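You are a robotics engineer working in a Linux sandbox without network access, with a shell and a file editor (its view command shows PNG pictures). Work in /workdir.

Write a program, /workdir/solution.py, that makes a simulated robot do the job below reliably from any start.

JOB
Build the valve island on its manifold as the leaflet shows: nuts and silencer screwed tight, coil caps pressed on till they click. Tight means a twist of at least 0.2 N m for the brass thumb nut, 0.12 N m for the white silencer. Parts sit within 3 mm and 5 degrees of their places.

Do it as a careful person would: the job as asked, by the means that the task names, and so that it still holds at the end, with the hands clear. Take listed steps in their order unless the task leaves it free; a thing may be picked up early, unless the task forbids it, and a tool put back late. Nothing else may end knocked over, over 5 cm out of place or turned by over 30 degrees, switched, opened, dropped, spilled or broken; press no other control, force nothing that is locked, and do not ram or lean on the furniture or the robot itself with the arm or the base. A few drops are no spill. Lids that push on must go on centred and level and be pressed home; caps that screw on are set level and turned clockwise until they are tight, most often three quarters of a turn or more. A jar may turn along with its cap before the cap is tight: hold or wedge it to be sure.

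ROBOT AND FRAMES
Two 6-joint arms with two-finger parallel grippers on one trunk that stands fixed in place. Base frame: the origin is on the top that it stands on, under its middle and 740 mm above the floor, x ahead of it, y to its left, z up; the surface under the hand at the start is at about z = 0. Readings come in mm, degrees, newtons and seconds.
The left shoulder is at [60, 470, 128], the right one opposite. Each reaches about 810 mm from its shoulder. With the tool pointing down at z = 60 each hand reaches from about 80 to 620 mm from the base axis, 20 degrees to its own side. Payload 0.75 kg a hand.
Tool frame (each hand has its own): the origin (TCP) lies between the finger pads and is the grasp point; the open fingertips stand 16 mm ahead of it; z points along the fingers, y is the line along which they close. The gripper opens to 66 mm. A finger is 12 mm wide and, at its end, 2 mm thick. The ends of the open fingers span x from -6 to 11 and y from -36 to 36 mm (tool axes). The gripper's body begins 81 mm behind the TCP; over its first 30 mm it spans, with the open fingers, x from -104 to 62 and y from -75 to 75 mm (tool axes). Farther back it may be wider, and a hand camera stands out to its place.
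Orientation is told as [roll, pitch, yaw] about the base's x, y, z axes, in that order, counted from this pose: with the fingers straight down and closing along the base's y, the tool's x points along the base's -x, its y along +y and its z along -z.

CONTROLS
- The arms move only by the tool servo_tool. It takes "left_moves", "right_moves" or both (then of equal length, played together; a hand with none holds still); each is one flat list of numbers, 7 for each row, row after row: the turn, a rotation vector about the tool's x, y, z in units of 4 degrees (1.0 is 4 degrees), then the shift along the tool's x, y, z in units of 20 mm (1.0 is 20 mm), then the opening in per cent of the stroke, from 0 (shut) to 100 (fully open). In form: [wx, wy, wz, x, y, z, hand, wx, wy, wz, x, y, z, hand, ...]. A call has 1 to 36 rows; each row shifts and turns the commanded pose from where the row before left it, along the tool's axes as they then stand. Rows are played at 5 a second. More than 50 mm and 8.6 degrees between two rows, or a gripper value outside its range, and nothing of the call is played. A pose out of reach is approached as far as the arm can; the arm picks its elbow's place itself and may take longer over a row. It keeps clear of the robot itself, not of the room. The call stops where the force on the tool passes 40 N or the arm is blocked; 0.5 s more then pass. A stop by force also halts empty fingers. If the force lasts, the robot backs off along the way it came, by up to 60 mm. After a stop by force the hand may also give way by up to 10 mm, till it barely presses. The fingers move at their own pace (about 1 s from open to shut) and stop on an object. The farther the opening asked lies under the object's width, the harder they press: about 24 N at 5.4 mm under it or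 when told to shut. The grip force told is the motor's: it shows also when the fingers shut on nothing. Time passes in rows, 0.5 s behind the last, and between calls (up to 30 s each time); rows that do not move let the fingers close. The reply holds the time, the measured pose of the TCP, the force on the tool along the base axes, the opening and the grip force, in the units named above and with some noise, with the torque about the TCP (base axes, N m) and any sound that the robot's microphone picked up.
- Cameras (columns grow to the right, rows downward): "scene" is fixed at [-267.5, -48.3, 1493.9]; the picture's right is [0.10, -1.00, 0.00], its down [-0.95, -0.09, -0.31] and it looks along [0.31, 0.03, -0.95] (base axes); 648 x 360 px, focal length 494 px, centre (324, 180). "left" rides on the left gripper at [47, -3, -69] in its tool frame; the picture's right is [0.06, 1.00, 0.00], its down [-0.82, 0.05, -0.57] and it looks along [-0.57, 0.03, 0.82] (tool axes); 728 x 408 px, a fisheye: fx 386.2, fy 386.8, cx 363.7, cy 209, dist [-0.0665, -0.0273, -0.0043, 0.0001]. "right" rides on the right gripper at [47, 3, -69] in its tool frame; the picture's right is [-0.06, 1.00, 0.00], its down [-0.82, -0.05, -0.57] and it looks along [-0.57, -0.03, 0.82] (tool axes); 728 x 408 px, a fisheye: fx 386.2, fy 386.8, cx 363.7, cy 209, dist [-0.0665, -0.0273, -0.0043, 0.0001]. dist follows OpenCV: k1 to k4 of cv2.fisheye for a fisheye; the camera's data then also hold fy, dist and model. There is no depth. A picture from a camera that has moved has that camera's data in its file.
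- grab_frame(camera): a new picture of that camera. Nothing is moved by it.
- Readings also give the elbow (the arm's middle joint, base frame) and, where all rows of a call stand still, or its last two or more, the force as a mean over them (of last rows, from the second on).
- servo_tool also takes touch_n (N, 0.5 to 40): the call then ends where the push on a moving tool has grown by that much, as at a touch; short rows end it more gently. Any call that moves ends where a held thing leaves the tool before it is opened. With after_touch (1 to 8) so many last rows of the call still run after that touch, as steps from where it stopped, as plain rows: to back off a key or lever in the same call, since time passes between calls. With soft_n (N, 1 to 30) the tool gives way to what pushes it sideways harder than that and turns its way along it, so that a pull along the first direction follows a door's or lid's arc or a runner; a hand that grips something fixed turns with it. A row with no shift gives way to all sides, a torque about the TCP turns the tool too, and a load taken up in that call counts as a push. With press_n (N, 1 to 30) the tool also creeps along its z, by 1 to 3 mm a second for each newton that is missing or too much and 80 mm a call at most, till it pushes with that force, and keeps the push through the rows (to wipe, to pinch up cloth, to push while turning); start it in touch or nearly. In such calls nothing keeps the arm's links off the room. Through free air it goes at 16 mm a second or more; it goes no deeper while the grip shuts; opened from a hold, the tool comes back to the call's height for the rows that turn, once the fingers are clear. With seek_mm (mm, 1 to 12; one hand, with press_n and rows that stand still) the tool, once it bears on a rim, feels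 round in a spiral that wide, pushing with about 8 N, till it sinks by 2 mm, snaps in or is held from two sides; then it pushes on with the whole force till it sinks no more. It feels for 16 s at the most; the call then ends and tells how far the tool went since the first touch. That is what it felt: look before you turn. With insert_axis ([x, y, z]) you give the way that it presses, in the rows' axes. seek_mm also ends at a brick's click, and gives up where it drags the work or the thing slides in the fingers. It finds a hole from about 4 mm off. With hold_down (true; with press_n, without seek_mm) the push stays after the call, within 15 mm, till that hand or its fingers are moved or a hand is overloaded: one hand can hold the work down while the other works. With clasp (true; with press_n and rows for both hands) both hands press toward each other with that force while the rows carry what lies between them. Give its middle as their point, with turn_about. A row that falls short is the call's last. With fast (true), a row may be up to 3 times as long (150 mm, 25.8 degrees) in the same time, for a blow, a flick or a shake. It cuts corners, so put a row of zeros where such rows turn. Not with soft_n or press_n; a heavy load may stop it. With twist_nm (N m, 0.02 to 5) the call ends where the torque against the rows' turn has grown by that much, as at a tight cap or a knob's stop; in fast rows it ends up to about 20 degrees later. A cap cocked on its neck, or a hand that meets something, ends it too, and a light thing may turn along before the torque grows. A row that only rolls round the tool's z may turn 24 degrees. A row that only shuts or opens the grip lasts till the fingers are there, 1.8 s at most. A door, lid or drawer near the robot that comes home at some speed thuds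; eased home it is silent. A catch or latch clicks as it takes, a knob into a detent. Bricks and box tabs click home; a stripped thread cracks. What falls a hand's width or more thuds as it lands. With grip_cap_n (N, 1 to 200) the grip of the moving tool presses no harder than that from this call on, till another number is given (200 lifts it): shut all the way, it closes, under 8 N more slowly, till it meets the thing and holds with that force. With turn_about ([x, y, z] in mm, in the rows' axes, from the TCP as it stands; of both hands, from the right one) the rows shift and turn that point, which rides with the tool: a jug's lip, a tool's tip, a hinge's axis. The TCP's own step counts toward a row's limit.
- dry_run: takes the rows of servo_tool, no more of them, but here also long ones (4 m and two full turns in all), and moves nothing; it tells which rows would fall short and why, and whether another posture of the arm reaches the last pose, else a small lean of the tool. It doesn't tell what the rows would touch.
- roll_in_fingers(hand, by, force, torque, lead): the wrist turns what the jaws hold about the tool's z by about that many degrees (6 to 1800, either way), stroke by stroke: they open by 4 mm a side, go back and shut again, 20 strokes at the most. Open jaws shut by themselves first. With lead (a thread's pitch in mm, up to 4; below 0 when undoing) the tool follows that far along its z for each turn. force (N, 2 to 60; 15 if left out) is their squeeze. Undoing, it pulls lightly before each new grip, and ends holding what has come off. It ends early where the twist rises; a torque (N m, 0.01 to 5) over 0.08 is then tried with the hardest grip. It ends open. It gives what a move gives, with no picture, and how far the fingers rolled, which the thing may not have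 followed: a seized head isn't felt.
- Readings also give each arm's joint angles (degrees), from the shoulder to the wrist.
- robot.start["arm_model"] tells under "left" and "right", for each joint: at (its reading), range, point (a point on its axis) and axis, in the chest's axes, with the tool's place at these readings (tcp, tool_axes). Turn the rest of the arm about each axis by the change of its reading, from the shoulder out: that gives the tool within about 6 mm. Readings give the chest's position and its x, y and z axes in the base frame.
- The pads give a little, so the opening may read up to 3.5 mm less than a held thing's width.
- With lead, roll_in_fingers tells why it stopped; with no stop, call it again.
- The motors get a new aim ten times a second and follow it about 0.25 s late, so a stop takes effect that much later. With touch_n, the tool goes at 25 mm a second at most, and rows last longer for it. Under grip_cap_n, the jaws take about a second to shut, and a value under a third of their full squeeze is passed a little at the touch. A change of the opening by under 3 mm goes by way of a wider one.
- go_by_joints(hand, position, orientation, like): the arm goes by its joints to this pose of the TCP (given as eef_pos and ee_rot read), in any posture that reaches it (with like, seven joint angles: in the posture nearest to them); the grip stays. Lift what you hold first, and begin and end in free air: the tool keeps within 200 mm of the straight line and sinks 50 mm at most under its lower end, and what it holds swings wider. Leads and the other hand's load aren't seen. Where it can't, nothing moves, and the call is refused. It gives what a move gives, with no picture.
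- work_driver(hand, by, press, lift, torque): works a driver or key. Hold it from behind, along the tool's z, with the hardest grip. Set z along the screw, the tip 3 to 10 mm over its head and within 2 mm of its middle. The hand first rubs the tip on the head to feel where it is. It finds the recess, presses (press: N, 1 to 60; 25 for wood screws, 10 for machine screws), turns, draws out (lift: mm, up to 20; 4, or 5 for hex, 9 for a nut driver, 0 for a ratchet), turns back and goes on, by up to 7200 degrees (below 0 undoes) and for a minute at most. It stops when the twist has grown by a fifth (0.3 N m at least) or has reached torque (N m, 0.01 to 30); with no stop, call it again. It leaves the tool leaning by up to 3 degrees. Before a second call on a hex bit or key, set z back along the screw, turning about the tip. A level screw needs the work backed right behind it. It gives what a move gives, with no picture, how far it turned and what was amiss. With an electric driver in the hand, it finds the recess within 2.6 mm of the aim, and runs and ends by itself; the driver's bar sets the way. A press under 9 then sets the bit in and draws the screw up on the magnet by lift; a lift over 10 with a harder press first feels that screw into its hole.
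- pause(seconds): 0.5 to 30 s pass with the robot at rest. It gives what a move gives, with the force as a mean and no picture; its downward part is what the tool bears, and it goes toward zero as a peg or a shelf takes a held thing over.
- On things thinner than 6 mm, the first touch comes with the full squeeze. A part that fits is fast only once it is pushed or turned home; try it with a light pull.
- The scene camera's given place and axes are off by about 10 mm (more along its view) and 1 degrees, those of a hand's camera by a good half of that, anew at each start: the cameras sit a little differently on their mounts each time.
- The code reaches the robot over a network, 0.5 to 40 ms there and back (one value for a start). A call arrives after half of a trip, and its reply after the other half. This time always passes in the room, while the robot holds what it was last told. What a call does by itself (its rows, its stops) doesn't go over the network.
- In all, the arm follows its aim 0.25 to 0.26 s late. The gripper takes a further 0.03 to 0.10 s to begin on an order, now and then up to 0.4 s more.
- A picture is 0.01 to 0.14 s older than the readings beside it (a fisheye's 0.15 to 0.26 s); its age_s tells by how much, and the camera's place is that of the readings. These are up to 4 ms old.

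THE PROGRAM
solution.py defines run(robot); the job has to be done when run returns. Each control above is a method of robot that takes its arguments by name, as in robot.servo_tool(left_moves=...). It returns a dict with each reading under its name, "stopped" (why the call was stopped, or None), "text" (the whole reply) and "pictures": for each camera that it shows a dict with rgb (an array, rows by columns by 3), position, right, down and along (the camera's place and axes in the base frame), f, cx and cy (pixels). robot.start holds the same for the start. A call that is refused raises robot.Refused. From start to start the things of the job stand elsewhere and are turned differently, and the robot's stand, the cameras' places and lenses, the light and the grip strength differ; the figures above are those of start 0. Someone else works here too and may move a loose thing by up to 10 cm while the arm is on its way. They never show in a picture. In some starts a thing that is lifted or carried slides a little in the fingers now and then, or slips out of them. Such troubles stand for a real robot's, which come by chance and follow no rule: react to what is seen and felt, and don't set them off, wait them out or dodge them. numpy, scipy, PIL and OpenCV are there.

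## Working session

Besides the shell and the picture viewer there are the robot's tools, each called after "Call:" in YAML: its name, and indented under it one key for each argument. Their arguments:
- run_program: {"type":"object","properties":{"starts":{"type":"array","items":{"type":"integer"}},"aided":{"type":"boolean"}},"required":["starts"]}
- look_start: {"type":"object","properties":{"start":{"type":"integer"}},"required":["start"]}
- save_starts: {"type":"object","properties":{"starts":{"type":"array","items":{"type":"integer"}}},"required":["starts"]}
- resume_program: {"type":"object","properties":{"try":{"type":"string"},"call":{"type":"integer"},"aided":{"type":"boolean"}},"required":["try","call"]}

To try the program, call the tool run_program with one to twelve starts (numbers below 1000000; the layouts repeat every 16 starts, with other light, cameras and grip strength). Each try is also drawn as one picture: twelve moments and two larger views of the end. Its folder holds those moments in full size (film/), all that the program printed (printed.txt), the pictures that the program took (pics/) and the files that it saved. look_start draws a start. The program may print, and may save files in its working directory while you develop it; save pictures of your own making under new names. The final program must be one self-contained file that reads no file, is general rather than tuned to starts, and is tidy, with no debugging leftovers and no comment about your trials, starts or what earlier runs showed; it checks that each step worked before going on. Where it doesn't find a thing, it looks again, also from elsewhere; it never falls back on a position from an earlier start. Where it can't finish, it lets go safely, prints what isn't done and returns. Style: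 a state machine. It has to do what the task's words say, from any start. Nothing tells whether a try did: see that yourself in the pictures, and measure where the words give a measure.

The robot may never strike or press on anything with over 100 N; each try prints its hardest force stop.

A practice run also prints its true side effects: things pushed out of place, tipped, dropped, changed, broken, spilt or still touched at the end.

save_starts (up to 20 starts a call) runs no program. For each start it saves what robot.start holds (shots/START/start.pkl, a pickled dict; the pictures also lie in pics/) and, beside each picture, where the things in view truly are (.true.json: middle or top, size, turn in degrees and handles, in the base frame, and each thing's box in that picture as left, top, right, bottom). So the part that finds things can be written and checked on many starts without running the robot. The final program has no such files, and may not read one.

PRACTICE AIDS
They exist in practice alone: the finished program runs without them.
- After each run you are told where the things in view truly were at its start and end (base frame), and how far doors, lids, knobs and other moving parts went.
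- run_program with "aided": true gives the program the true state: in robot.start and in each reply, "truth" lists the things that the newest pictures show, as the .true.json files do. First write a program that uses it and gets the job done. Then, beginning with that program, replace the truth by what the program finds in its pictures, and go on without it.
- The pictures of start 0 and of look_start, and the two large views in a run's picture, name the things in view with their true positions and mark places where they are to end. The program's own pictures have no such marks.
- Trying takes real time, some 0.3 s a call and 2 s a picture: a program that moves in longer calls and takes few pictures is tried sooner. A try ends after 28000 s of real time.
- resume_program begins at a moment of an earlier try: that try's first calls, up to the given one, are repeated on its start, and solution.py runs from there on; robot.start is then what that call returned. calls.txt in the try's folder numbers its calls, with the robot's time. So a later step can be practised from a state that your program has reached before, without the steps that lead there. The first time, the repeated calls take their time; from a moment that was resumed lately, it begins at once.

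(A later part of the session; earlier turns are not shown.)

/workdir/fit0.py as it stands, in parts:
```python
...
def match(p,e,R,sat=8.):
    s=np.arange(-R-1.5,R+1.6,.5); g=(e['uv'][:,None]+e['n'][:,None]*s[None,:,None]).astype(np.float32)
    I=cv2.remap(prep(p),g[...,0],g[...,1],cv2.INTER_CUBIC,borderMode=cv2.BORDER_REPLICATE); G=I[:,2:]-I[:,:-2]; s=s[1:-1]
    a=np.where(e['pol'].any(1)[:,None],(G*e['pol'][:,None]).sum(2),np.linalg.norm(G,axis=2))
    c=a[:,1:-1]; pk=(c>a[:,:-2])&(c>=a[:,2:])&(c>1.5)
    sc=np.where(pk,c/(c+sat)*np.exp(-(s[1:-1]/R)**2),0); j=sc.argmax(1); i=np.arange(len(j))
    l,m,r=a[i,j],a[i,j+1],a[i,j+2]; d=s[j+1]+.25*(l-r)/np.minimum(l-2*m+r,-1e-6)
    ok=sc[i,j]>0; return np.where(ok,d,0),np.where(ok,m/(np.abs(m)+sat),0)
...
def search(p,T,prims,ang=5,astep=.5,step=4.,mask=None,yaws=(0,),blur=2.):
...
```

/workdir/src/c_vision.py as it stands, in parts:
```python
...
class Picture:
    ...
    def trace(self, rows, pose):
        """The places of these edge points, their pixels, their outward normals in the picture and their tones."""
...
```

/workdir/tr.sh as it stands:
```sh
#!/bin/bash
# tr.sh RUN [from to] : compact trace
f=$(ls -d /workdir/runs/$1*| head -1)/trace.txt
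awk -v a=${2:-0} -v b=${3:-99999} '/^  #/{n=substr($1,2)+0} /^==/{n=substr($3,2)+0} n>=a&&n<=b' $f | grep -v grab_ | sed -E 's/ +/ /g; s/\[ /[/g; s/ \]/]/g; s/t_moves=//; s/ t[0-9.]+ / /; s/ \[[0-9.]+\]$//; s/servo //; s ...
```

```bash
cd /workdir && grep -n "^== \(screw\|tighten\|finish\|check\)" runs/028_start137/trace.txt | tail -12 | cut -c1-90; W=130 ./tr.sh 028_start137 455 625 | grep -v "dry_r\|fit " | awk '/== tighten/{p=1} /== (check|choose)/{p=0} /== finish/{p=1} p' | head -120
```

```text
477:== check @273 real 609 cpu 74 blue valve[  0. -72.] part [  1.05 -72.3   35.95  -0.38]
595:== check @348 real 758 cpu 102 clamp bar[-22.   0.] part [-20.77   0.39  58.71 -90.12]
669:== screw @394 real 825 cpu 110 brass nut[-22. 120.] part [-20.55 119.86  71.45  -0.05]
720:== tighten @438 real 936 cpu 111 brass nut[-22. 120.] part [-20.55 119.86  71.45  -0.0
729:== check @446 real 948 cpu 111 brass nut[-22. 120.] part [-20.55 119.86  71.45  -0.05]
774:== screw @471 real 987 cpu 114 brass nut[ -22. -120.] part [ -21.19 -120.17   71.63   
834:== tighten @521 real 1101 cpu 115 brass nut[ -22. -120.] part [ -21.19 -120.17   71.63
848:== check @533 real 1122 cpu 115 brass nut[ -22. -120.] part [ -21.19 -120.17   71.63  
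888:== screw @555 real 1164 cpu 119 silencer[  27. -120.] part [  27.61 -120.22   28.69   
917:== tighten @579 real 1223 cpu 119 silencer[  27. -120.] part [  27.61 -120.22   28.69 
926:== check @586 real 1233 cpu 119 silencer[  27. -120.] part [  27.61 -120.22   28.69   
1021:== finish @672 real 1386 cpu 121  part [  26.7  -119.95   24.     -0.01]
== tighten @521 brass nut[-22. -120.] part [-21.19 -120.17 71.63 0.13]
 #522 r 3 [-20. -120.3 89.5] e[-0.1 -0.1 0.] w37.2 g0.0 F[-0.1, -1.4, -0.5] T-0.00
 #523 r 3 [-20. -120.3 89.7] e[-0.1 -0.1 0.2] w37.2 g0.0 F[-2.0, -3.8, -1.8] T0.02
 #524 r 9 [-22.9 -119.7 90.] e[0.6 0.2 0.] w37.2 g0.0 F[0.3, 0.1, 2.0] T0.02
 landed [-23.49 -119.84 90.] [0.16 -0.05 -0.14 0.54 -0.23 -0.05] sag [-0.08 1.21 0.43 0.04 0.04 -0.25]
 #525 r 3 p_cap_n=200.0 [-23.1 -119.9 89.] e[0.4 -0. -1.] w24.5 g32.9 F[-2.3, -3.3, 1.6] T0.04
 #526 r 3 [-23. -119.9 89.] e[0.5 -0. -1.] w24.5 g32.8 F[2.1, 1.1, 7.4] T0.18
 #527 r 3 [-22.9 -119.8 89.] e[0.6 0.1 -1.] w24.5 g33.6 F[1.7, 1.2, 6.5] T0.19
 #528 r 3 [-23. -119.7 89.] e[0.5 0.2 -1.] w24.2 g33.0 F[-1.0, -1.5, 2.9] T0.19
 #529 r 3 [-23.2 -119.6 88.9] e[0.3 0.3 -1.1] w24.2 g33.0 F[-0.3, -0.9, 2.4] T0.24
 #530 r 3 [-23.4 -119.5 88.9] e[0.1 0.4 -1.1] w24.2 g33.1 F[1.2, -0.1, 2.0] T0.29
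 #531 r 3 [-23.6 -119.2 88.9] e[-0.1 0.7 -1.1] w24.3 g32.3 F[-2.1, -4.1, -0.2] T0.34
 #532 r 3 [-23.6 -119.3 88.9] e[-0.1 0.6 -1.1] w37.6 g0.0 F[-1.2, -1.2, -1.3] T-0.00
 #533 r 5 [-24.7 -119.5 113.9] e[-1.3 0.3 0.9] w37.6 g0.1 F[0.3, 0.9, -4.3] T-0.03
== tighten @579 silencer[27. -120.] part [27.61 -120.22 28.69 0.03]
 #580 r 3 [27.7 -120.9 73.4] e[0. 0. 0.] w35.5 g0.0 F[0.7, 1.1, -1.2] T0.02
 #581 r 4 [27.5 -120.7 73.4] e[-0.2 0.2 -0.] w35.5 g0.1 F[0.7, 1.2, 0.6] T-0.02
 #582 r 9 [28.3 -120.9 76.8] e[0.2 0.1 -0.2] w35.5 g0.1 F[1.0, 0.6, 1.9] T-0.02
 landed [28.13 -120.98 77.] [0.01 0.24 0.21 -0.08 0.17 0.16] sag [-0.03 1.23 0.22 0.05 0.17 -0.06]
 #583 r 3 p_cap_n=24 [28.8 -121.5 75.4] e[0.7 -0.5 -1.6] w21.1 g19.4 F[0.0, -0.3, 2.9] T-0.03
 #584 r 3 [28.8 -121.6 75.3] e[0.7 -0.6 -1.7] w21.1 g19.5 F[-0.1, -0.3, 6.3] T0.25
 #585 r 3 [28.8 -121.6 75.3] e[0.7 -0.6 -1.7] w35.0 g0.1 F[1.8, 1.9, 1.4] T0.00
 #586 r 6 [28.5 -121.4 102.7] e[0.3 -0.4 -2.3] w35.0 g0.1 F[1.3, 1.3, -3.4] T0.01
```

```bash
cd /workdir && W=120 ./tr.sh 028_start137 508 522 | grep -v "dry_r\|fit "; echo; W=120 ./tr.sh 028_start137 587 650 | grep -v "dry_r\|fit " | head -62; ls runs/*/drop*.pkl 2>/dev/null | wc -l
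```

```text
 #508 r 25 wist_nm=0.1 [-21.6 -120.6 89.4] e[1.8 -0.1 -0.6] w25.0 g33.5 F[-0.4, 0.1, 4.2] T0.04
 #509 r 3 [-21.4 -120.3 89.3] e[2. 0.2 -0.7] w36.9 g0.1 F[-0.1, -1.1, -0.1] T0.07
 #510 r 15 [-23. -120.8 86.8] e[0.4 -0.3 -3.2] w36.9 g0.0 F[-1.8, -2.4, -0.2] T-0.00
 #511 r 9 [-22.9 -119. 90.8] e[0.5 1.5 0.8] w36.9 g0.1 F[0.5, 0.0, 2.8] T-0.00
 #512 r 9 [-22.4 -119.3 89.5] e[1. 1.2 -0.5] w36.9 g0.0 F[-0.4, 0.0, 1.8] T0.02
 landed [-23.42 -120.47 90.] [0.04 -0.17 0.07 1.32 -0.82 0.45] sag [-0.02 1.2 0.45 -0.04 0.09 0.]
 #513 r 3 p_cap_n=200.0 [-21.5 -120. 88.6] e[1.9 0.5 -1.4] w25.1 g33.2 F[1.3, 0.6, 6.5] T-0.00
 #514 r 25 wist_nm=0.1 [-21.7 -120.1 87.7] e[1.7 0.4 -2.3] w25.1 g32.9 F[0.9, -0.8, 3.5] T0.05
 #515 r 3 [-22.5 -119.6 87.5] e[0.9 0.9 -2.5] w36.8 g0.1 F[0.1, -1.7, 0.6] T-0.00
 #516 r 15 [-23.3 -120. 86.] e[0.1 0.5 -4.] w36.8 g0.2 F[-2.0, -2.6, -1.1] T-0.02
 #517 r 9 [-22.5 -118.7 91.4] e[0.9 1.8 1.4] w36.8 g0.1 F[1.5, 0.5, 1.8] T0.01
 #518 r 9 [-22.6 -118.2 90.1] e[0.8 2.3 0.1] w36.8 g0.0 F[1.9, 1.0, 1.8] T0.04
 landed [-23.42 -120.47 90.] [0.04 -0.07 0.27 1.47 -1.92 -0.15] sag [-0.02 1.2 0.45 -0.04 0.09 -0.09]
 #519 r 3 p_cap_n=200.0 [-21. -120.2 89.6] e[2.4 0.3 -0.4] w24.9 g33.4 F[0.9, -0.6, 5.9] T-0.03
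 #520 r 25 wist_nm=0.1 [-19.9 -120.2 89.5] e[3.5 0.3 -0.5] w24.0 g32.6 F[2.0, 2.4, 3.0] T-0.11 ['stopped in row 3 (right
 #521 go_by r [-19.9 -120.1 89.6] e[-0. 0.1 0.1] w24.0 g33.5 F[-1.9, -3.0, -6.1] T-0.00
== tighten @521 brass nut[-22. -120.] part [-21.19 -120.17 71.63 0.13]
 #522 r 3 [-20. -120.3 89.5] e[-0.1 -0.1 0.] w37.2 g0.0 F[-0.1, -1.4, -0.5] T-0.00

== choose @587 part 
 #588 r 2 [28.4 -121.5 103.3] e[0.2 -0.5 -1.7] w35.0 g0.1 F[0.7, 1.0, -2.6] T-0.02
 #589 r 16 [-21.6 -120. 118.3] e[0.4 0. 0.3] w37.3 g0.0 F[1.8, 3.7, -0.9] T0.02
 #590 r 3 [-21.6 -120. 118.5] e[0.4 0. 0.5] w37.3 g0.1 F[2.9, 3.9, -1.1] T0.01
 #591 r 10 [-22.3 -118.9 93.5] e[-1.1 -0.1 -0.5] w37.3 g0.1 F[1.6, 1.0, 2.7] T-0.01
 #592 r 3 [-22.3 -119. 93.2] e[-1.1 -0.2 -0.8] w37.3 g0.1 F[-0.1, 0.0, 2.7] T-0.01
 #593 r 8 [-21.2 -119.7 89.5] e[-0.1 -0.9 -0.5] w37.3 g0.0 F[0.1, 0.8, 2.9] T0.01
 landed [-21.11 -118.8 90.] [-0.04 0.01 -0.03 0.79 -0.43 0.45] sag [-0.1 1.14 0.4 0.07 0.05 -0.12]
 #594 r 3 p_cap_n=200.0 [-21.3 -119.7 89.3] e[-0.2 -0.9 -0.7] w25.1 g32.9 F[0.6, 0.1, 7.0] T0.03
 #595 r 3 [-21.3 -119.7 89.3] e[-0.2 -0.9 -0.7] w25.1 g33.6 F[0.8, 1.2, 6.2] T0.16
 #596 r 3 [-21.3 -119.8 89.1] e[-0.2 -1. -0.9] w24.7 g33.6 F[-1.6, -3.4, 4.7] T0.09
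 #597 r 3 [-21.2 -119.8 89.] e[-0.1 -1. -1.] w24.5 g33.3 F[-3.3, -4.0, 2.8] T0.03
 #598 r 3 [-21.2 -119.8 89.] e[-0.1 -1. -1.] w24.6 g32.7 F[-2.1, -4.1, 1.5] T0.07
 #599 r 3 [-21.4 -120. 89.] e[-0.3 -1.2 -1.] w24.6 g32.8 F[-4.1, -5.2, 2.9] T0.26
 #600 r 3 [-21.5 -119.8 89.3] e[-0.4 -1. -0.7] w37.2 g0.2 F[1.8, 2.2, 0.3] T0.02
 #601 r 3 [-21.5 -119.9 87.3] e[-0.4 -1.1 -2.7] w37.2 g0.0 F[-2.7, -3.1, 0.1] T-0.05
 #602 r 9 [-21.8 -119. 90.5] e[-0.7 -0.2 0.5] w37.2 g0.1 F[0.2, 0.0, 2.6] T0.03
 landed [-21.11 -118.8 90.] [-0.04 0.01 -0.03 0.59 0.47 -0.55] sag [-0.1 1.14 0.4 0.07 0.05 -0.12]
 #603 r 3 p_cap_n=200.0 [-21.3 -119.7 89.8] e[-0.2 -0.9 -0.2] w24.7 g33.1 F[-2.4, -3.8, 4.1] T-0.01
 #604 r 3 [-21.3 -119.7 89.7] e[-0.2 -0.9 -0.3] w24.7 g33.0 F[-2.9, -4.0, 4.2] T-0.17
 #605 r 3 [-21.3 -119.6 89.6] e[-0.2 -0.8 -0.4] w24.7 g33.1 F[-2.2, -4.7, 4.0] T-0.09
 #606 r 3 [-21.4 -119.6 89.5] e[-0.3 -0.8 -0.5] w24.6 g32.6 F[-4.1, -4.4, 3.8] T-0.08
 #607 r 3 [-21.3 -118.9 89.3] e[-0.2 -0.1 -0.7] w24.3 g32.8 F[2.0, 1.9, 9.4] T-0.10
 #608 r 3 [-21.5 -119.3 89.2] e[-0.4 -0.5 -0.8] w24.2 g33.8 F[-0.6, -1.4, 7.5] T-0.15
 #609 r 3 [-21.5 -119.7 89.1] e[-0.4 -0.9 -0.9] w24.2 g33.1 F[-3.6, -4.6, 2.6] T-0.28
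 #610 r 3 [-21.6 -119.7 89.1] e[-0.5 -0.9 -0.9] w24.1 g33.0 F[1.6, 1.1, 8.2] T-0.21
 #611 r 3 [-21.6 -119.7 89.1] e[-0.5 -0.9 -0.9] w24.2 g32.8 F[1.0, 1.3, 9.2] T-0.17
 #612 r 3 [-21.6 -119.6 89.1] e[-0.5 -0.8 -0.9] w24.2 g33.4 F[-3.3, -3.9, 3.1] T-0.13
 #613 r 3 [-21.7 -119.7 89.1] e[-0.6 -0.9 -0.9] w24.1 g32.6 F[1.7, 1.5, 8.7] T-0.13
 #614 r 3 [-21.7 -119.7 89.1] e[-0.6 -0.9 -0.9] w24.2 g33.0 F[-3.3, -4.3, 2.4] T-0.16
 #615 r 3 [-21.7 -119.7 89.1] e[-0.6 -0.9 -0.9] w24.1 g32.8 F[1.7, 1.5, 8.0] T-0.09
 #616 r 3 [-21.6 -119.8 89.1] e[-0.5 -1. -0.9] w36.8 g0.1 F[1.1, 2.1, -0.3] T-0.00
 #617 r 8 [-21.3 -119.1 129.6] e[-0.2 -0.3 -0.4] w36.8 g0.0 F[0.6, 1.0, -3.7] T0.00
 #618 r 2 [-21.2 -119. 130.1] e[-0.1 -0.2 0.1] w36.8 g0.1 F[0.9, 1.9, -3.5] T0.01
 #619 r 16 [-103.9 -455.7 272.5] e[-2.6 -0.9 3.7] w65.9 g0.1 F[1.0, 0.9, -3.3] T0.03
 #620 l 2 [-102.3 366. 275.2] e[-4.8 0.2 6.1] w37.1 g0.0 F[1.0, -0.9, -1.0] T0.01
 #621 l 11 [-20.7 120.2 112.3] e[1.3 0.2 -5.7] w37.1 g0.1 F[-0.9, -0.1, 2.4] T0.02
 #622 l 3 [-20.7 120.2 112.1] e[1.3 0.2 -5.9] w37.1 g0.0 F[-0.7, 0.6, 1.8] T0.05
 #623 l 10 [-20.6 119.3 91.7] e[0.4 0.4 -2.3] w37.1 g0.1 F[0.8, -0.3, 1.9] T0.03
 #624 l 3 [-20.8 119.5 91.2] e[0.2 0.6 -2.8] w37.1 g0.1 F[1.1, -0.6, 1.6] T-0.02
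 #625 l 3 p_cap_n=200.0 [-20.9 119.7 91.2] e[0.1 0.8 -2.8] w24.2 g33.2 F[0.6, 0.3, 5.1] T0.08
 #626 l 3 [-20.9 119.8 91.2] e[0.1 0.9 -2.8] w24.2 g32.8 F[-0.1, -0.2, 4.5] T0.40
 #627 l 3 [-21.1 119.9 90.9] e[-0.1 1. -3.1] w37.3 g0.0 F[0.7, -0.1, 1.3] T0.02
 #628 l 2 [-21.2 120. 90.7] e[-0.2 1.1 -3.3] w37.3 g0.0 F[0.4, 0.1, 0.9] T0.03
 #629 l 3 [-21.2 119.3 89.2] e[-0.2 0.4 -4.8] w37.3 g0.0 F[1.5, -1.6, 2.0] T0.03
 #630 l 3 p_cap_n=200.0 [-20.9 119.8 89.1] e[0.1 0.9 -4.9] w24.0 g32.8 F[1.2, -1.4, 1.6] T0.03
 #631 l 3 [-20.9 119.8 89.2] e[0.1 0.9 -4.8] w23.9 g32.6 F[0.1, 0.1, 2.5] T-0.17
 #632 l 3 [-20.9 119.8 89.2] e[0.1 0.9 -4.8] w24.0 g32.7 F[0.7, 1.5, 1.7] T-0.31
 #633 l 3 [-20.9 119.8 89.2] e[0.1 0.9 -4.8] w24.0 g33.1 F[-1.4, 1.8, 1.0] T-0.27
 #634 l 3 [-20.9 119.8 89.2] e[0.1 0.9 -4.8] w24.0 g33.3 F[2.7, -3.1, 6.7] T-0.21
 #635 l 3 [-20.9 119.8 89.2] e[0.1 0.9 -4.8] w24.0 g33.0 F[3.2, -2.4, 6.6] T-0.15
 #636 l 3 [-20.9 119.9 89.2] e[0.1 1. -4.8] w24.0 g33.2 F[1.1, 0.3, 1.4] T-0.14
 #637 l 3 [-20.9 119.9 89.2] e[0.1 1. -4.8] w24.0 g33.3 F[4.3, -1.6, 6.8] T-0.09
 #638 l 3 [-20.9 119.9 89.3] e[0.1 1. -4.7] w24.0 g33.4 F[-1.1, 1.0, -0.4] T-0.05
 #639 l 3 [-20.9 119.9 89.3] e[0.1 1. -4.7] w24.0 g32.7 F[-0.9, 0.3, 0.3] T-0.06
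 #640 l 3 [-21. 119.9 89.2] e[-0. 1. -4.8] w24.0 g32.7 F[3.1, -2.7, 4.8] T-0.04
 #641 l 3 [-20.9 119.9 89.3] e[0.1 1. -4.7] w24.0 g32.7 F[0.2, 1.0, 0.5] T0.00
 #642 l 3 [-21. 119.9 89.3] e[-0. 1. -4.7] w24.0 g32.8 F[-0.2, 0.6, 1.9] T-0.01
 #643 l 3 [-21.3 120.2 89.2] e[-0.3 1.3 -4.8] w37.3 g0.0 F[-0.4, 1.7, -0.1] T0.02
 #644 l 8 [-21. 119.2 133.2] e[-0. 0.3 -0.8] w37.3 g0.1 F[1.2, -0.5, -3.5] T0.03
 #645 l 2 [-20.9 119.1 133.6] e[0.1 0.2 -0.4] w37.3 g0.0 F[0.7, 0.4, -2.6] T0.00
 #646 l 11 [-99.5 364.8 271.9] e[-2. -1. 2.8] w65.9 g0.0 F[0.4, -0.9, -2.0] T0.00
0
```

```bash
cd /workdir && python3 - <<'E'
import cv2,numpy as np
d='runs/028_start140/dbg/'
ims=[cv2.imread(d+f) for f in ('0376.jpg','0417.jpg','0426.jpg','0413.jpg')]
out=[]
for im in ims:
    m=(im[...,1]>200)&(im[...,0]<80)&(im[...,2]<80); ys,xs=np.nonzero(m); x,y=int(np.median(xs)),int(np.median(ys))
    x=np.clip(x,110,im.shape[1]-110); y=np.clip(y,110,im.shape[0]-110)
    out.append(cv2.resize(im[y-110:y+110,x-110:x+110],None,fx=1.5,fy=1.5,interpolation=cv2.INTER_CUBIC))
cv2.imwrite('v/a.png',np.hstack(out))
E
python3 - <<'E'
import re,glob,numpy as np
Z={}; S=[]; TW={}
for f in sorted(glob.glob('/workdir/runs/02[5-8]*/trace.txt')):
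    st=None; n=0; tw=0
    for l in open(f):
        m=re.match(r'== (\w+) @\d+ real \d+ cpu \d+ ?([a-z ]*)',l)
        if m:
            if st=='screw': S.append((kind,n))
            if st=='tighten': TW.setdefault(kind,[]).append(tw)
            st,kind,n,tw=m[1],m[2],0,0
        if 'wist_nm' in l: n+=1
        x=re.search(r' T(-?[\d.]+) ',l)
        if x: tw=max(tw,float(x[1]))
        x=re.match(r'  found ([a-z ]+) (\[.*\])',l)
        if x and st=='survey':
            for v in re.findall(r'\[([^]]*)\]',x[2]): Z.setdefault(x[1],[]).append(float(v.split()[2]))
for k,v in Z.items(): print(k,len(v),np.percentile(v,[0,5,25,50,75,95,100]))
for k in ('brass nut','silencer'): print(k,sorted(n for a,n in S if a==k)); print(sorted(TW[k]))
E
```

```text
seal plate 96 [ 3.    9.75 13.   14.   15.   19.   23.  ]
blue valve 48 [-4.   -2.65  0.    1.    2.    3.    4.  ]
coil cap 93 [-3. -2. -1.  0.  0.  1.  2.]
brass nut 49 [-3. -3. -2. -1.  0.  0.  1.]
clamp bar 24 [-3.   -1.    0.75  3.5   7.25  9.   10.  ]
coil 97 [-4.  -3.  -1.  -1.   0.   1.2  3. ]
silencer 24 [-2.   -2.   -0.25  0.5   1.    1.    2.  ]
silver valve 49 [-3. -2.  0.  1.  2.  3.  8.]
brass nut [8, 8, 8, 9, 9, 9, 9, 9, 9, 9, 9, 9, 9, 9, 9, 9, 9, 9, 9, 9, 9, 9, 9, 9, 9, 9, 9, 9, 9, 9, 9, 9, 9, 9, 9, 9, 9, 9, 14, 14, 14, 14, 14, 14, 14, 14, 14, 14, 14, 14]
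[0.06, 0.07, 0.07, 0.07, 0.08, 0.08, 0.09, 0.1, 0.1, 0.1, 0.12, 0.3, 0.32, 0.32, 0.32, 0.33, 0.33, 0.33, 0.33, 0.33, 0.33, 0.33, 0.33, 0.33, 0.34, 0.34, 0.34, 0.34, 0.34, 0.34, 0.34, 0.34, 0.34, 0.34, 0.34, 0.34, 0.34, 0.35, 0.35, 0.35, 0.36, 0.36, 0.36, 0.36, 0.37, 0.38, 0.38, 0.38, 0.4]
silencer [0, 4, 4, 4, 4, 4, 4, 4, 4, 4, 4, 4, 4, 4, 4, 4, 4, 4, 4, 4, 5]
[0.22, 0.22, 0.22, 0.22, 0.22, 0.23, 0.23, 0.23, 0.23, 0.23, 0.24, 0.24, 0.25, 0.25, 0.25, 0.25, 0.26, 0.27, 0.29, 0.36]
```

View /workdir/v/a.png

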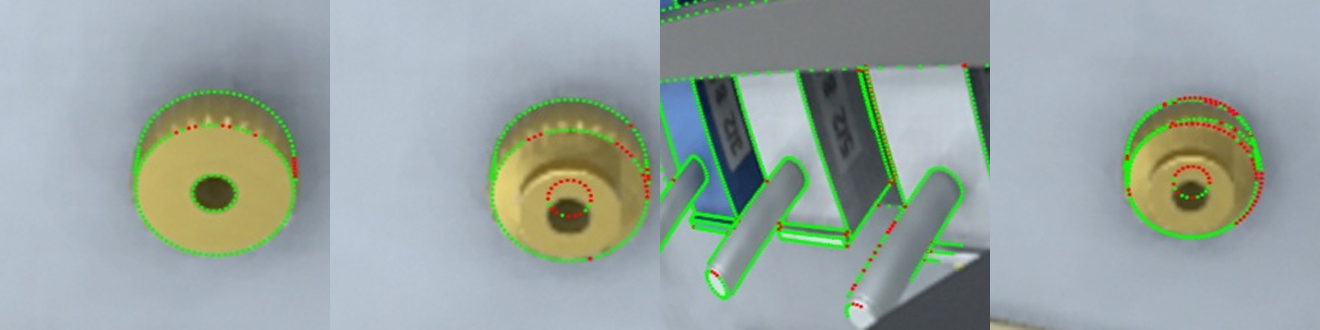

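```bash
cd /workdir && W=150 ./tr.sh 028_start134 289 375 | grep -v "dry_r\|fit group" | awk '/== pick/{p=1} /== search/{print; p=0} /== choose/{print} p' | head -60
```

```text
== choose @289 clamp bar[-22. 0.] part 
== pick @299 clamp bar[-22. 0.] part [-134.36 17.41 7.33 89.83]
 #300 go_by l [-134.2 42.3 65.3] e[-0.1 1. -1.3] w65.5 g0.1 F[-1.8, 4.0, 0.1] T-0.00
 #301 l 2 [-134.4 42.2 65.3] e[-0.3 0.9 -1.3] w31.8 g0.1 F[-0.2, -0.4, 0.5] T-0.03
 #302 l 3 [-136.2 15.7 51.6] e[-1.9 -0.5 1.] w31.8 g0.3 F[-2.1, 5.4, 1.7] T0.04
 #303 l 8 [-132.6 15.3 38.5] e[1.8 -1. 1.1] w31.8 g0.1 F[0.1, -0.9, 2.2] T-0.02
 #304 l 9 [-134. 15.6 37.7] e[0.3 -0.7 0.2] w31.8 g0.0 F[0.9, -1.5, 2.3] T-0.04
 landed [-134.37 16.25 37.48] [0.07 -0.39 -0.18 -0.72 0.35 -0.1] sag [-0.12 1.09 0.32 0.29 0.26 -0.19]
 #305 l 5 [-133.9 15.5 25.6] e[0.5 -0.7 0.6] w31.8 g0.0 F[1.0, -1.9, 3.0] T-0.03
 #306 l 4 p_cap_n=200 [-134.1 15.6 25.2] e[-0.2 0.1 -0.4] w15.7 g26.8 F[0.3, -0.3, 0.3] T-0.00
 #307 l 6 [-133.7 15. 50.5] e[0.1 -0.5 -0.1] w0.1 g21.3 F[-0.2, 0.3, -4.4] T0.04
== mount @307 clamp bar[-22. 0.] part [-134.36 17.41 7.33 89.83]
 #308 l 30 [-133.6 14.4 52.] e[-111.6 12.8 -62.9] w0.1 g21.1 F[-1.1, 2.8, -0.3] T-0.03 ['stopped in row 1 (left hand): the held thing left the tool; t
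 #309 go_by l [-134. 14.2 52.1] e[-0.4 -0.2 0.1] w0.1 g21.1 F[-1.1, 0.5, -1.6] T-0.04
!! mount Trouble('stopped in row 1 (left hand): the held thing left the tool; the commanded pose is now the measured one')
== recover @309 clamp bar[-22. 0.] part [-134.36 17.41 7.33 89.83]
 #310 l 3 [-134.2 14.2 52.1] e[-0.7 -0.2 0.1] w8.3 g0.0 F[-0.8, 1.0, -1.9] T-0.04
 #311 l 8 [-134.6 14.7 92.6] e[-1. 0.3 0.6] w8.3 g0.0 F[0.6, 0.1, -3.5] T0.00
== search @311 clamp bar[-22. 0.] part [-134. 15.86 0. 89.93]
== choose @329 clamp bar[-22. 0.] part [-132.88 19.36 4.03 89.16]
== pick @339 clamp bar[-22. 0.] part [-134.84 19.74 8.42 90.08]
 #340 go_by l [-131.6 44.8 62.5] e[1. 1.7 -0.3] w66.1 g0.1 F[-0.4, -1.3, 2.7] T-0.01
 #341 l 2 [-132.3 44.4 62.1] e[0.2 1.3 -0.6] w31.8 g0.1 F[-0.7, 2.1, 1.2] T-0.01
 #342 l 3 [-136.7 19.9 51.1] e[-1.8 1.3 -0.5] w31.8 g0.1 F[-2.0, 4.8, 0.8] T0.02
 #343 l 8 [-134. 18.7 38.1] e[0.8 0.1 -0.5] w31.8 g0.0 F[1.0, -1.3, 3.2] T-0.02
 landed [-134.84 18.58 38.56] [-0.09 -0.19 0.07 0.17 0.79 0.46] sag [-0.14 0.98 0.56 0.22 -0.07 -0.12]
 #344 l 5 [-133.8 18.4 26.6] e[1. -0.1 0.5] w31.8 g0.1 F[0.7, -1.0, 2.1] T-0.02
 #345 l 4 p_cap_n=200 [-134.1 18.5 26.1] e[-0.3 0.1 -0.5] w15.5 g27.0 F[-0.6, -1.2, -0.4] T-0.04
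 #346 l 6 [-134.5 19. 51.7] e[-0.7 0.5 0.1] w0.1 g21.6 F[1.0, 0.9, -3.6] T0.00
== mount @346 clamp bar[-22. 0.] part [-134.84 19.74 8.42 90.08]
 #347 l 30 [-134.3 18.7 52.9] e[-112.4 17.4 -61.9] w0.1 g21.4 F[-2.1, 2.1, -1.5] T-0.03 ['stopped in row 1 (left hand): the held thing left the tool; 
 #348 go_by l [-134.7 18.6 53.] e[-0.4 -0.1 0.1] w0.1 g20.8 F[-0.3, 0.5, -1.2] T-0.03
!! mount Trouble('stopped in row 1 (left hand): the held thing left the tool; the commanded pose is now the measured one')
== recover @348 clamp bar[-22. 0.] part [-134.84 19.74 8.42 90.08]
 #349 l 3 [-134.1 18.7 53.2] e[0.2 -0. 0.3] w7.9 g0.1 F[-1.0, 1.1, -1.9] T-0.01
 #350 l 8 [-134.2 19.6 93.5] e[0.1 0.9 0.7] w7.9 g0.0 F[0.4, -0.6, -3.9] T0.01
== search @350 clamp bar[-22. 0.] part [-134.72 19.72 0. 90.04]
== choose @368 clamp bar[-22. 0.] part [-135.72 21.32 7.13 91.05]
```

```bash
cd /workdir && W=140 ./tr.sh 028_start132 293 400 | grep "^==\|found\|!!\|fit" | awk '/fit/{n++; if(n>2) next} !/fit/{n=0} {print}' | head -50; echo; W=140 ./tr.sh 028_start142 469 545 | grep "^==\|found\|!!\|fit" | awk '/fit/{n++; if(n>2) next} !/fit/{n=0} {print}' | head -50;  W=140 ./tr.sh 028_start142 955 1010 | grep "^==\|found\|!!"; grep found runs/028_start142/trace.txt | cut -c1-170
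```

```text
 fit group s0.73 n1747 at [1.35 0.47 0.44 -0.] tilt 0.2 d [-0.18 0.05 -0. 1.35 0.47 0.44]
 fit group s0.73 n1741 at [1.41 0.48 0.46 -0.04] tilt 0.2 d [-0.22 0.07 -0.04 1.41 0.48 0.46]
== choose @293 silver valve[0. -24.] part 
== approach @294 silver valve[0. -24.] part [131.92 -54.57 -0.05 0.43]
 fit silver valve s0.29 n210 at [138.51 -60.22 -0.51 -3.85] tilt 0.3 d [0.14 -0.02 0.31 0.55 0.39 -0.46]
 fit silver valve s0.14 n226 at [132. -54.81 0.06 1.42] tilt 0.1 d [0.02 -0. 0.99 0.08 -0.23 0.1]
== search @299 silver valve[0. -24.] part [131.92 -54.57 -0.05 0.43]
 fit silver valve s0.34 n1198 at [132.39 -60.96 0.35 -0.39] tilt 0.3 d [-0.1 -0.32 -0.81 -0.74 -0.38 0.4]
 fit silver valve s0.32 n1036 at [132.55 -54.15 0.07 0.09] tilt 0.1 d [-0.06 -0.09 -0.34 0.63 0.41 0.12]
 found silver valve 4.9s
== survey @311 silver valve[0. -24.] part 
 found silver valve 6.8s
 found silver valve [117. 406. -1. 177.] 8.1s
== choose @381 silver valve[0. -24.] part 
== approach @382 silver valve[0. -24.] part [116.96 405.87 -0.95 176.62]
 fit silver valve s0.38 n463 at [120.1 405.2 -0.78 179.71] tilt 0.3 d [-0.03 0.16 -1.49 0.47 0.67 0.17]
 fit silver valve s0.20 n464 at [117.46 406.21 -1.57 177.02] tilt 0.1 d [-0.06 -0.03 0.4 -0.48 -0.37 -0.62]
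== search @387 silver valve[0. -24.] part [116.96 405.87 -0.95 176.62]
 fit silver valve s0.29 n1890 at [118.95 399.45 -1.1 -178.22] tilt 0.2 d [0. 0.1 0.58 0.42 0.42 -0.15]
 fit silver valve s0.25 n1863 at [117.19 405.92 -0.95 175.03] tilt 0.2 d [-0.07 0.05 -1.59 -0.23 -0.06 0.]
 found silver valve [146. 384. 0. -64.] 0.5s
== choose @399 silver valve[0. -24.] part [145.58 383.52 0.04 -64.39]
== approach @400 silver valve[0. -24.] part [145.58 383.52 0.04 -64.39]

 fit group s0.79 n759 at [-0.43 0.84 0.66 -0.07] tilt 0.1 d [0.06 -0.01 -0.07 -0.43 0.84 0.66]
 fit group s0.79 n761 at [-0.49 1.04 0.85 -0.1] tilt 0.2 d [0.19 0.03 -0.1 -0.49 1.04 0.85]
== choose @469 brass nut[-22. 120.] part 
== approach @470 brass nut[-22. 120.] part [-292.18 -78.29 -2.58 -0.]
 fit brass nut s0.96 n148 at [-292.88 -76.4 -2.66 -0.] tilt 0.0 d [0.01 0. 0. 0.5 0.68 -0.09]
 fit brass nut s0.97 n148 at [-292.9 -76.48 -2.75 -0.] tilt 0.0 d [-0.02 -0.01 0. -0.72 1.81 -0.17]
== pick @473 brass nut[-22. 120.] part [-292.9 -76.48 -2.75 -0.]
!! pick Trouble('the fingers missed the brass nut')
== recover @480 brass nut[-22. 120.] part [-292.9 -76.48 -2.75 -0.]
== search @482 brass nut[-22. 120.] part [-294.06 -75.81 0. -0.1]
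 fit brass nut s0.00 n439 at [-290.72 -77.54 0.07 -0.1] tilt 0.0 d [-0. 0. -0. 0.94 0.67 0.07]
 fit brass nut s0.00 n440 at [-293.73 -75.79 0.07 -0.1] tilt 0.0 d [-0. 0. -0. 0.33 0.02 0.07]
== search @496 brass nut[-22. 120.] part [-346.45 -11.49 2.5 36.24]
 fit brass nut s0.75 n459 at [-346.88 -10.94 1.98 36.25] tilt 3.6 d [0.03 0.07 0. 0.93 -0.04 -0.55]
 fit brass nut s0.75 n459 at [-346.89 -10.91 1.95 36.24] tilt 3.6 d [0.04 0.07 0. -0.03 0.7 -0.58]
== choose @508 brass nut[-22. 120.] part [-346.88 -10.94 1.98 36.25]
== approach @509 brass nut[-22. 120.] part [-346.88 -10.94 1.98 36.25]
 fit brass nut s0.78 n114 at [-348.6 -10.3 4.04 36.25] tilt 3.6 d [-0.03 0.07 0. 0.29 -0.75 2.09]
 fit brass nut s0.79 n114 at [-348.56 -10.34 4.24 36.25] tilt 3.6 d [-0.04 0.07 0. -0.92 1.6 2.22]
== pick @512 brass nut[-22. 120.] part [-348.56 -10.34 4.24 36.25]
== put_down @519 brass nut[-22. 120.] part [-348.56 -10.34 4.24 36.25]
 fit brass nut s0.51 n104 at [-186.31 30.55 24.18 0.05] tilt 0.1 d [-0.01 0.07 -0. -0.55 -0.33 0.36]
 fit brass nut s0.48 n92 at [-187.29 30.05 24.38 -0.06] tilt 5.0 d [0.02 0.01 0. -0.04 0.03 -0.27]
== search @526 brass nut[-22. 120.] part [-185.14 33.65 0. 0.17]
 fit brass nut s0.59 n436 at [-183.65 31.57 1.15 0.17] tilt 0.0 d [-0.02 -0.04 -0. 0.29 0.32 1.15]
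 fit brass nut s0.56 n436 at [-183.75 31.62 0.96 0.17] tilt 0.0 d [-0.02 -0.02 -0. 1.38 -2.03 0.96]
== choose @538 brass nut[-22. 120.] part [-182.88 31.3 1.69 1.51]
== approach @539 brass nut[-22. 120.] part [-182.88 31.3 1.69 1.51]
 fit brass nut s0.81 n147 at [-184.7 30.72 -0.64 1.51] tilt 1.8 d [0.03 0.05 -0. 1.73 0.62 -2.37]
 fit brass nut s0.35 n147 at [-183.79 30.87 2.77 1.51] tilt 1.9 d [-0.02 -0. -0. -0.89 -0.42 1.1]
== pick @544 brass nut[-22. 120.] part [-184.7 30.72 -0.64 1.51]
== check @956 coil cap[17. -24.] part [17.46 -24.3 88.69 -0.02]
== choose @957 coil cap[17. -72.] part 
== survey @957 coil cap[17. -72.] part 
 found coil cap 1.9s
  found seal plate [ 61. 395.  11.   0.] [ 60. 336.  11.  -1.] [ 61. 282.  10.   0.] 3.0s
  found blue valve [-137.  226.   -4.  127.] [-216.  369.   -2.  -67.] 1.7s
  found coil cap [-277. -149.   -0.   -0.] [ -68. -190.    1.   -0.] [ -82. -298.    0.    0.] 1.9s
  found brass nut [-292.  -78.   -3.   -0.] [ 67. -68.  -0.  -0.] 2.2s
  found clamp bar [-85.   3.  -0.  94.] 4.8s
  found coil [-209.  129.   -2. -136.] [  92. -503.   -3.  -53.] [ 190. -322.   -1.  -54.] [   2. -275.   -1.  -98.] 14.1s
  found silencer 2.4s
  found silver valve [ -78.  330.   -2. -126.] 5.7s
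  found seal plate [ 59. 225.  14.   0.] 4.9s
  found coil cap 3.1s
  found silencer [  23. -423.   -2.   -0.] 3.9s
  found silver valve [243. 386.   3.  82.] 3.6s
  found coil cap 1.9s
  found coil cap [  65. -313.   -1.   -0.] 4.5s
```

```bash
cd /workdir; ls; wc -l src/*.py; ls runs | tail -20
```

```text
__pycache__
build.py
cam0.py
collect6.py
dev.py
devtail.py
drops.py
ed.py
exp1.py
fake.py
fall.py
fit0.py
lib0.py
logs.py
off.py
old
pics
runs
sheet.py
shots
show.py
solution.py
src
src_014
src_017
src_020
src_021
src_022
src_023
src_025
src_026
src_027
st.py
start0
t1.py
t10.py
t11.py
t12.py
t13.py
t14.py
t15.py
t16.py
t17.py
t18.py
t19.py
t2.py
t20.py
t21.py
t22.py
t23.py
t24.py
t25.py
t26.py
t27.py
t28.py
t3.py
t30.py
t31.py
t32.py
t33.py
t4.py
t40.py
t41.py
t42.py
t43.py
t44.py
t45.py
t46.py
t47.py
t48.py
t49.py
t5.py
t50.py
t51.py
t52.py
t53.py
t54.py
t55.py
t56.py
t57.py
t6.py
t7.py
t8.py
t9.py
tq.sh
tr.sh
up.py
v
x_drop.py
x_dry.py
x_mix.py
x_tight.py
   159 src/a_geometry.py
   381 src/b_shapes.py
   412 src/c_vision.py
   209 src/d_arm.py
   342 src/e_plan.py
   571 src/f_job.py
  2074 total
025_start30
025_start42
026_start17
026_start34
026_start35
026_start40
026_start48
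026_start55
027_start112
027_start113
027_start115
027_start117
027_start120
027_start131
028_start132
028_start134
028_start137
028_start138
028_start140
028_start142
```

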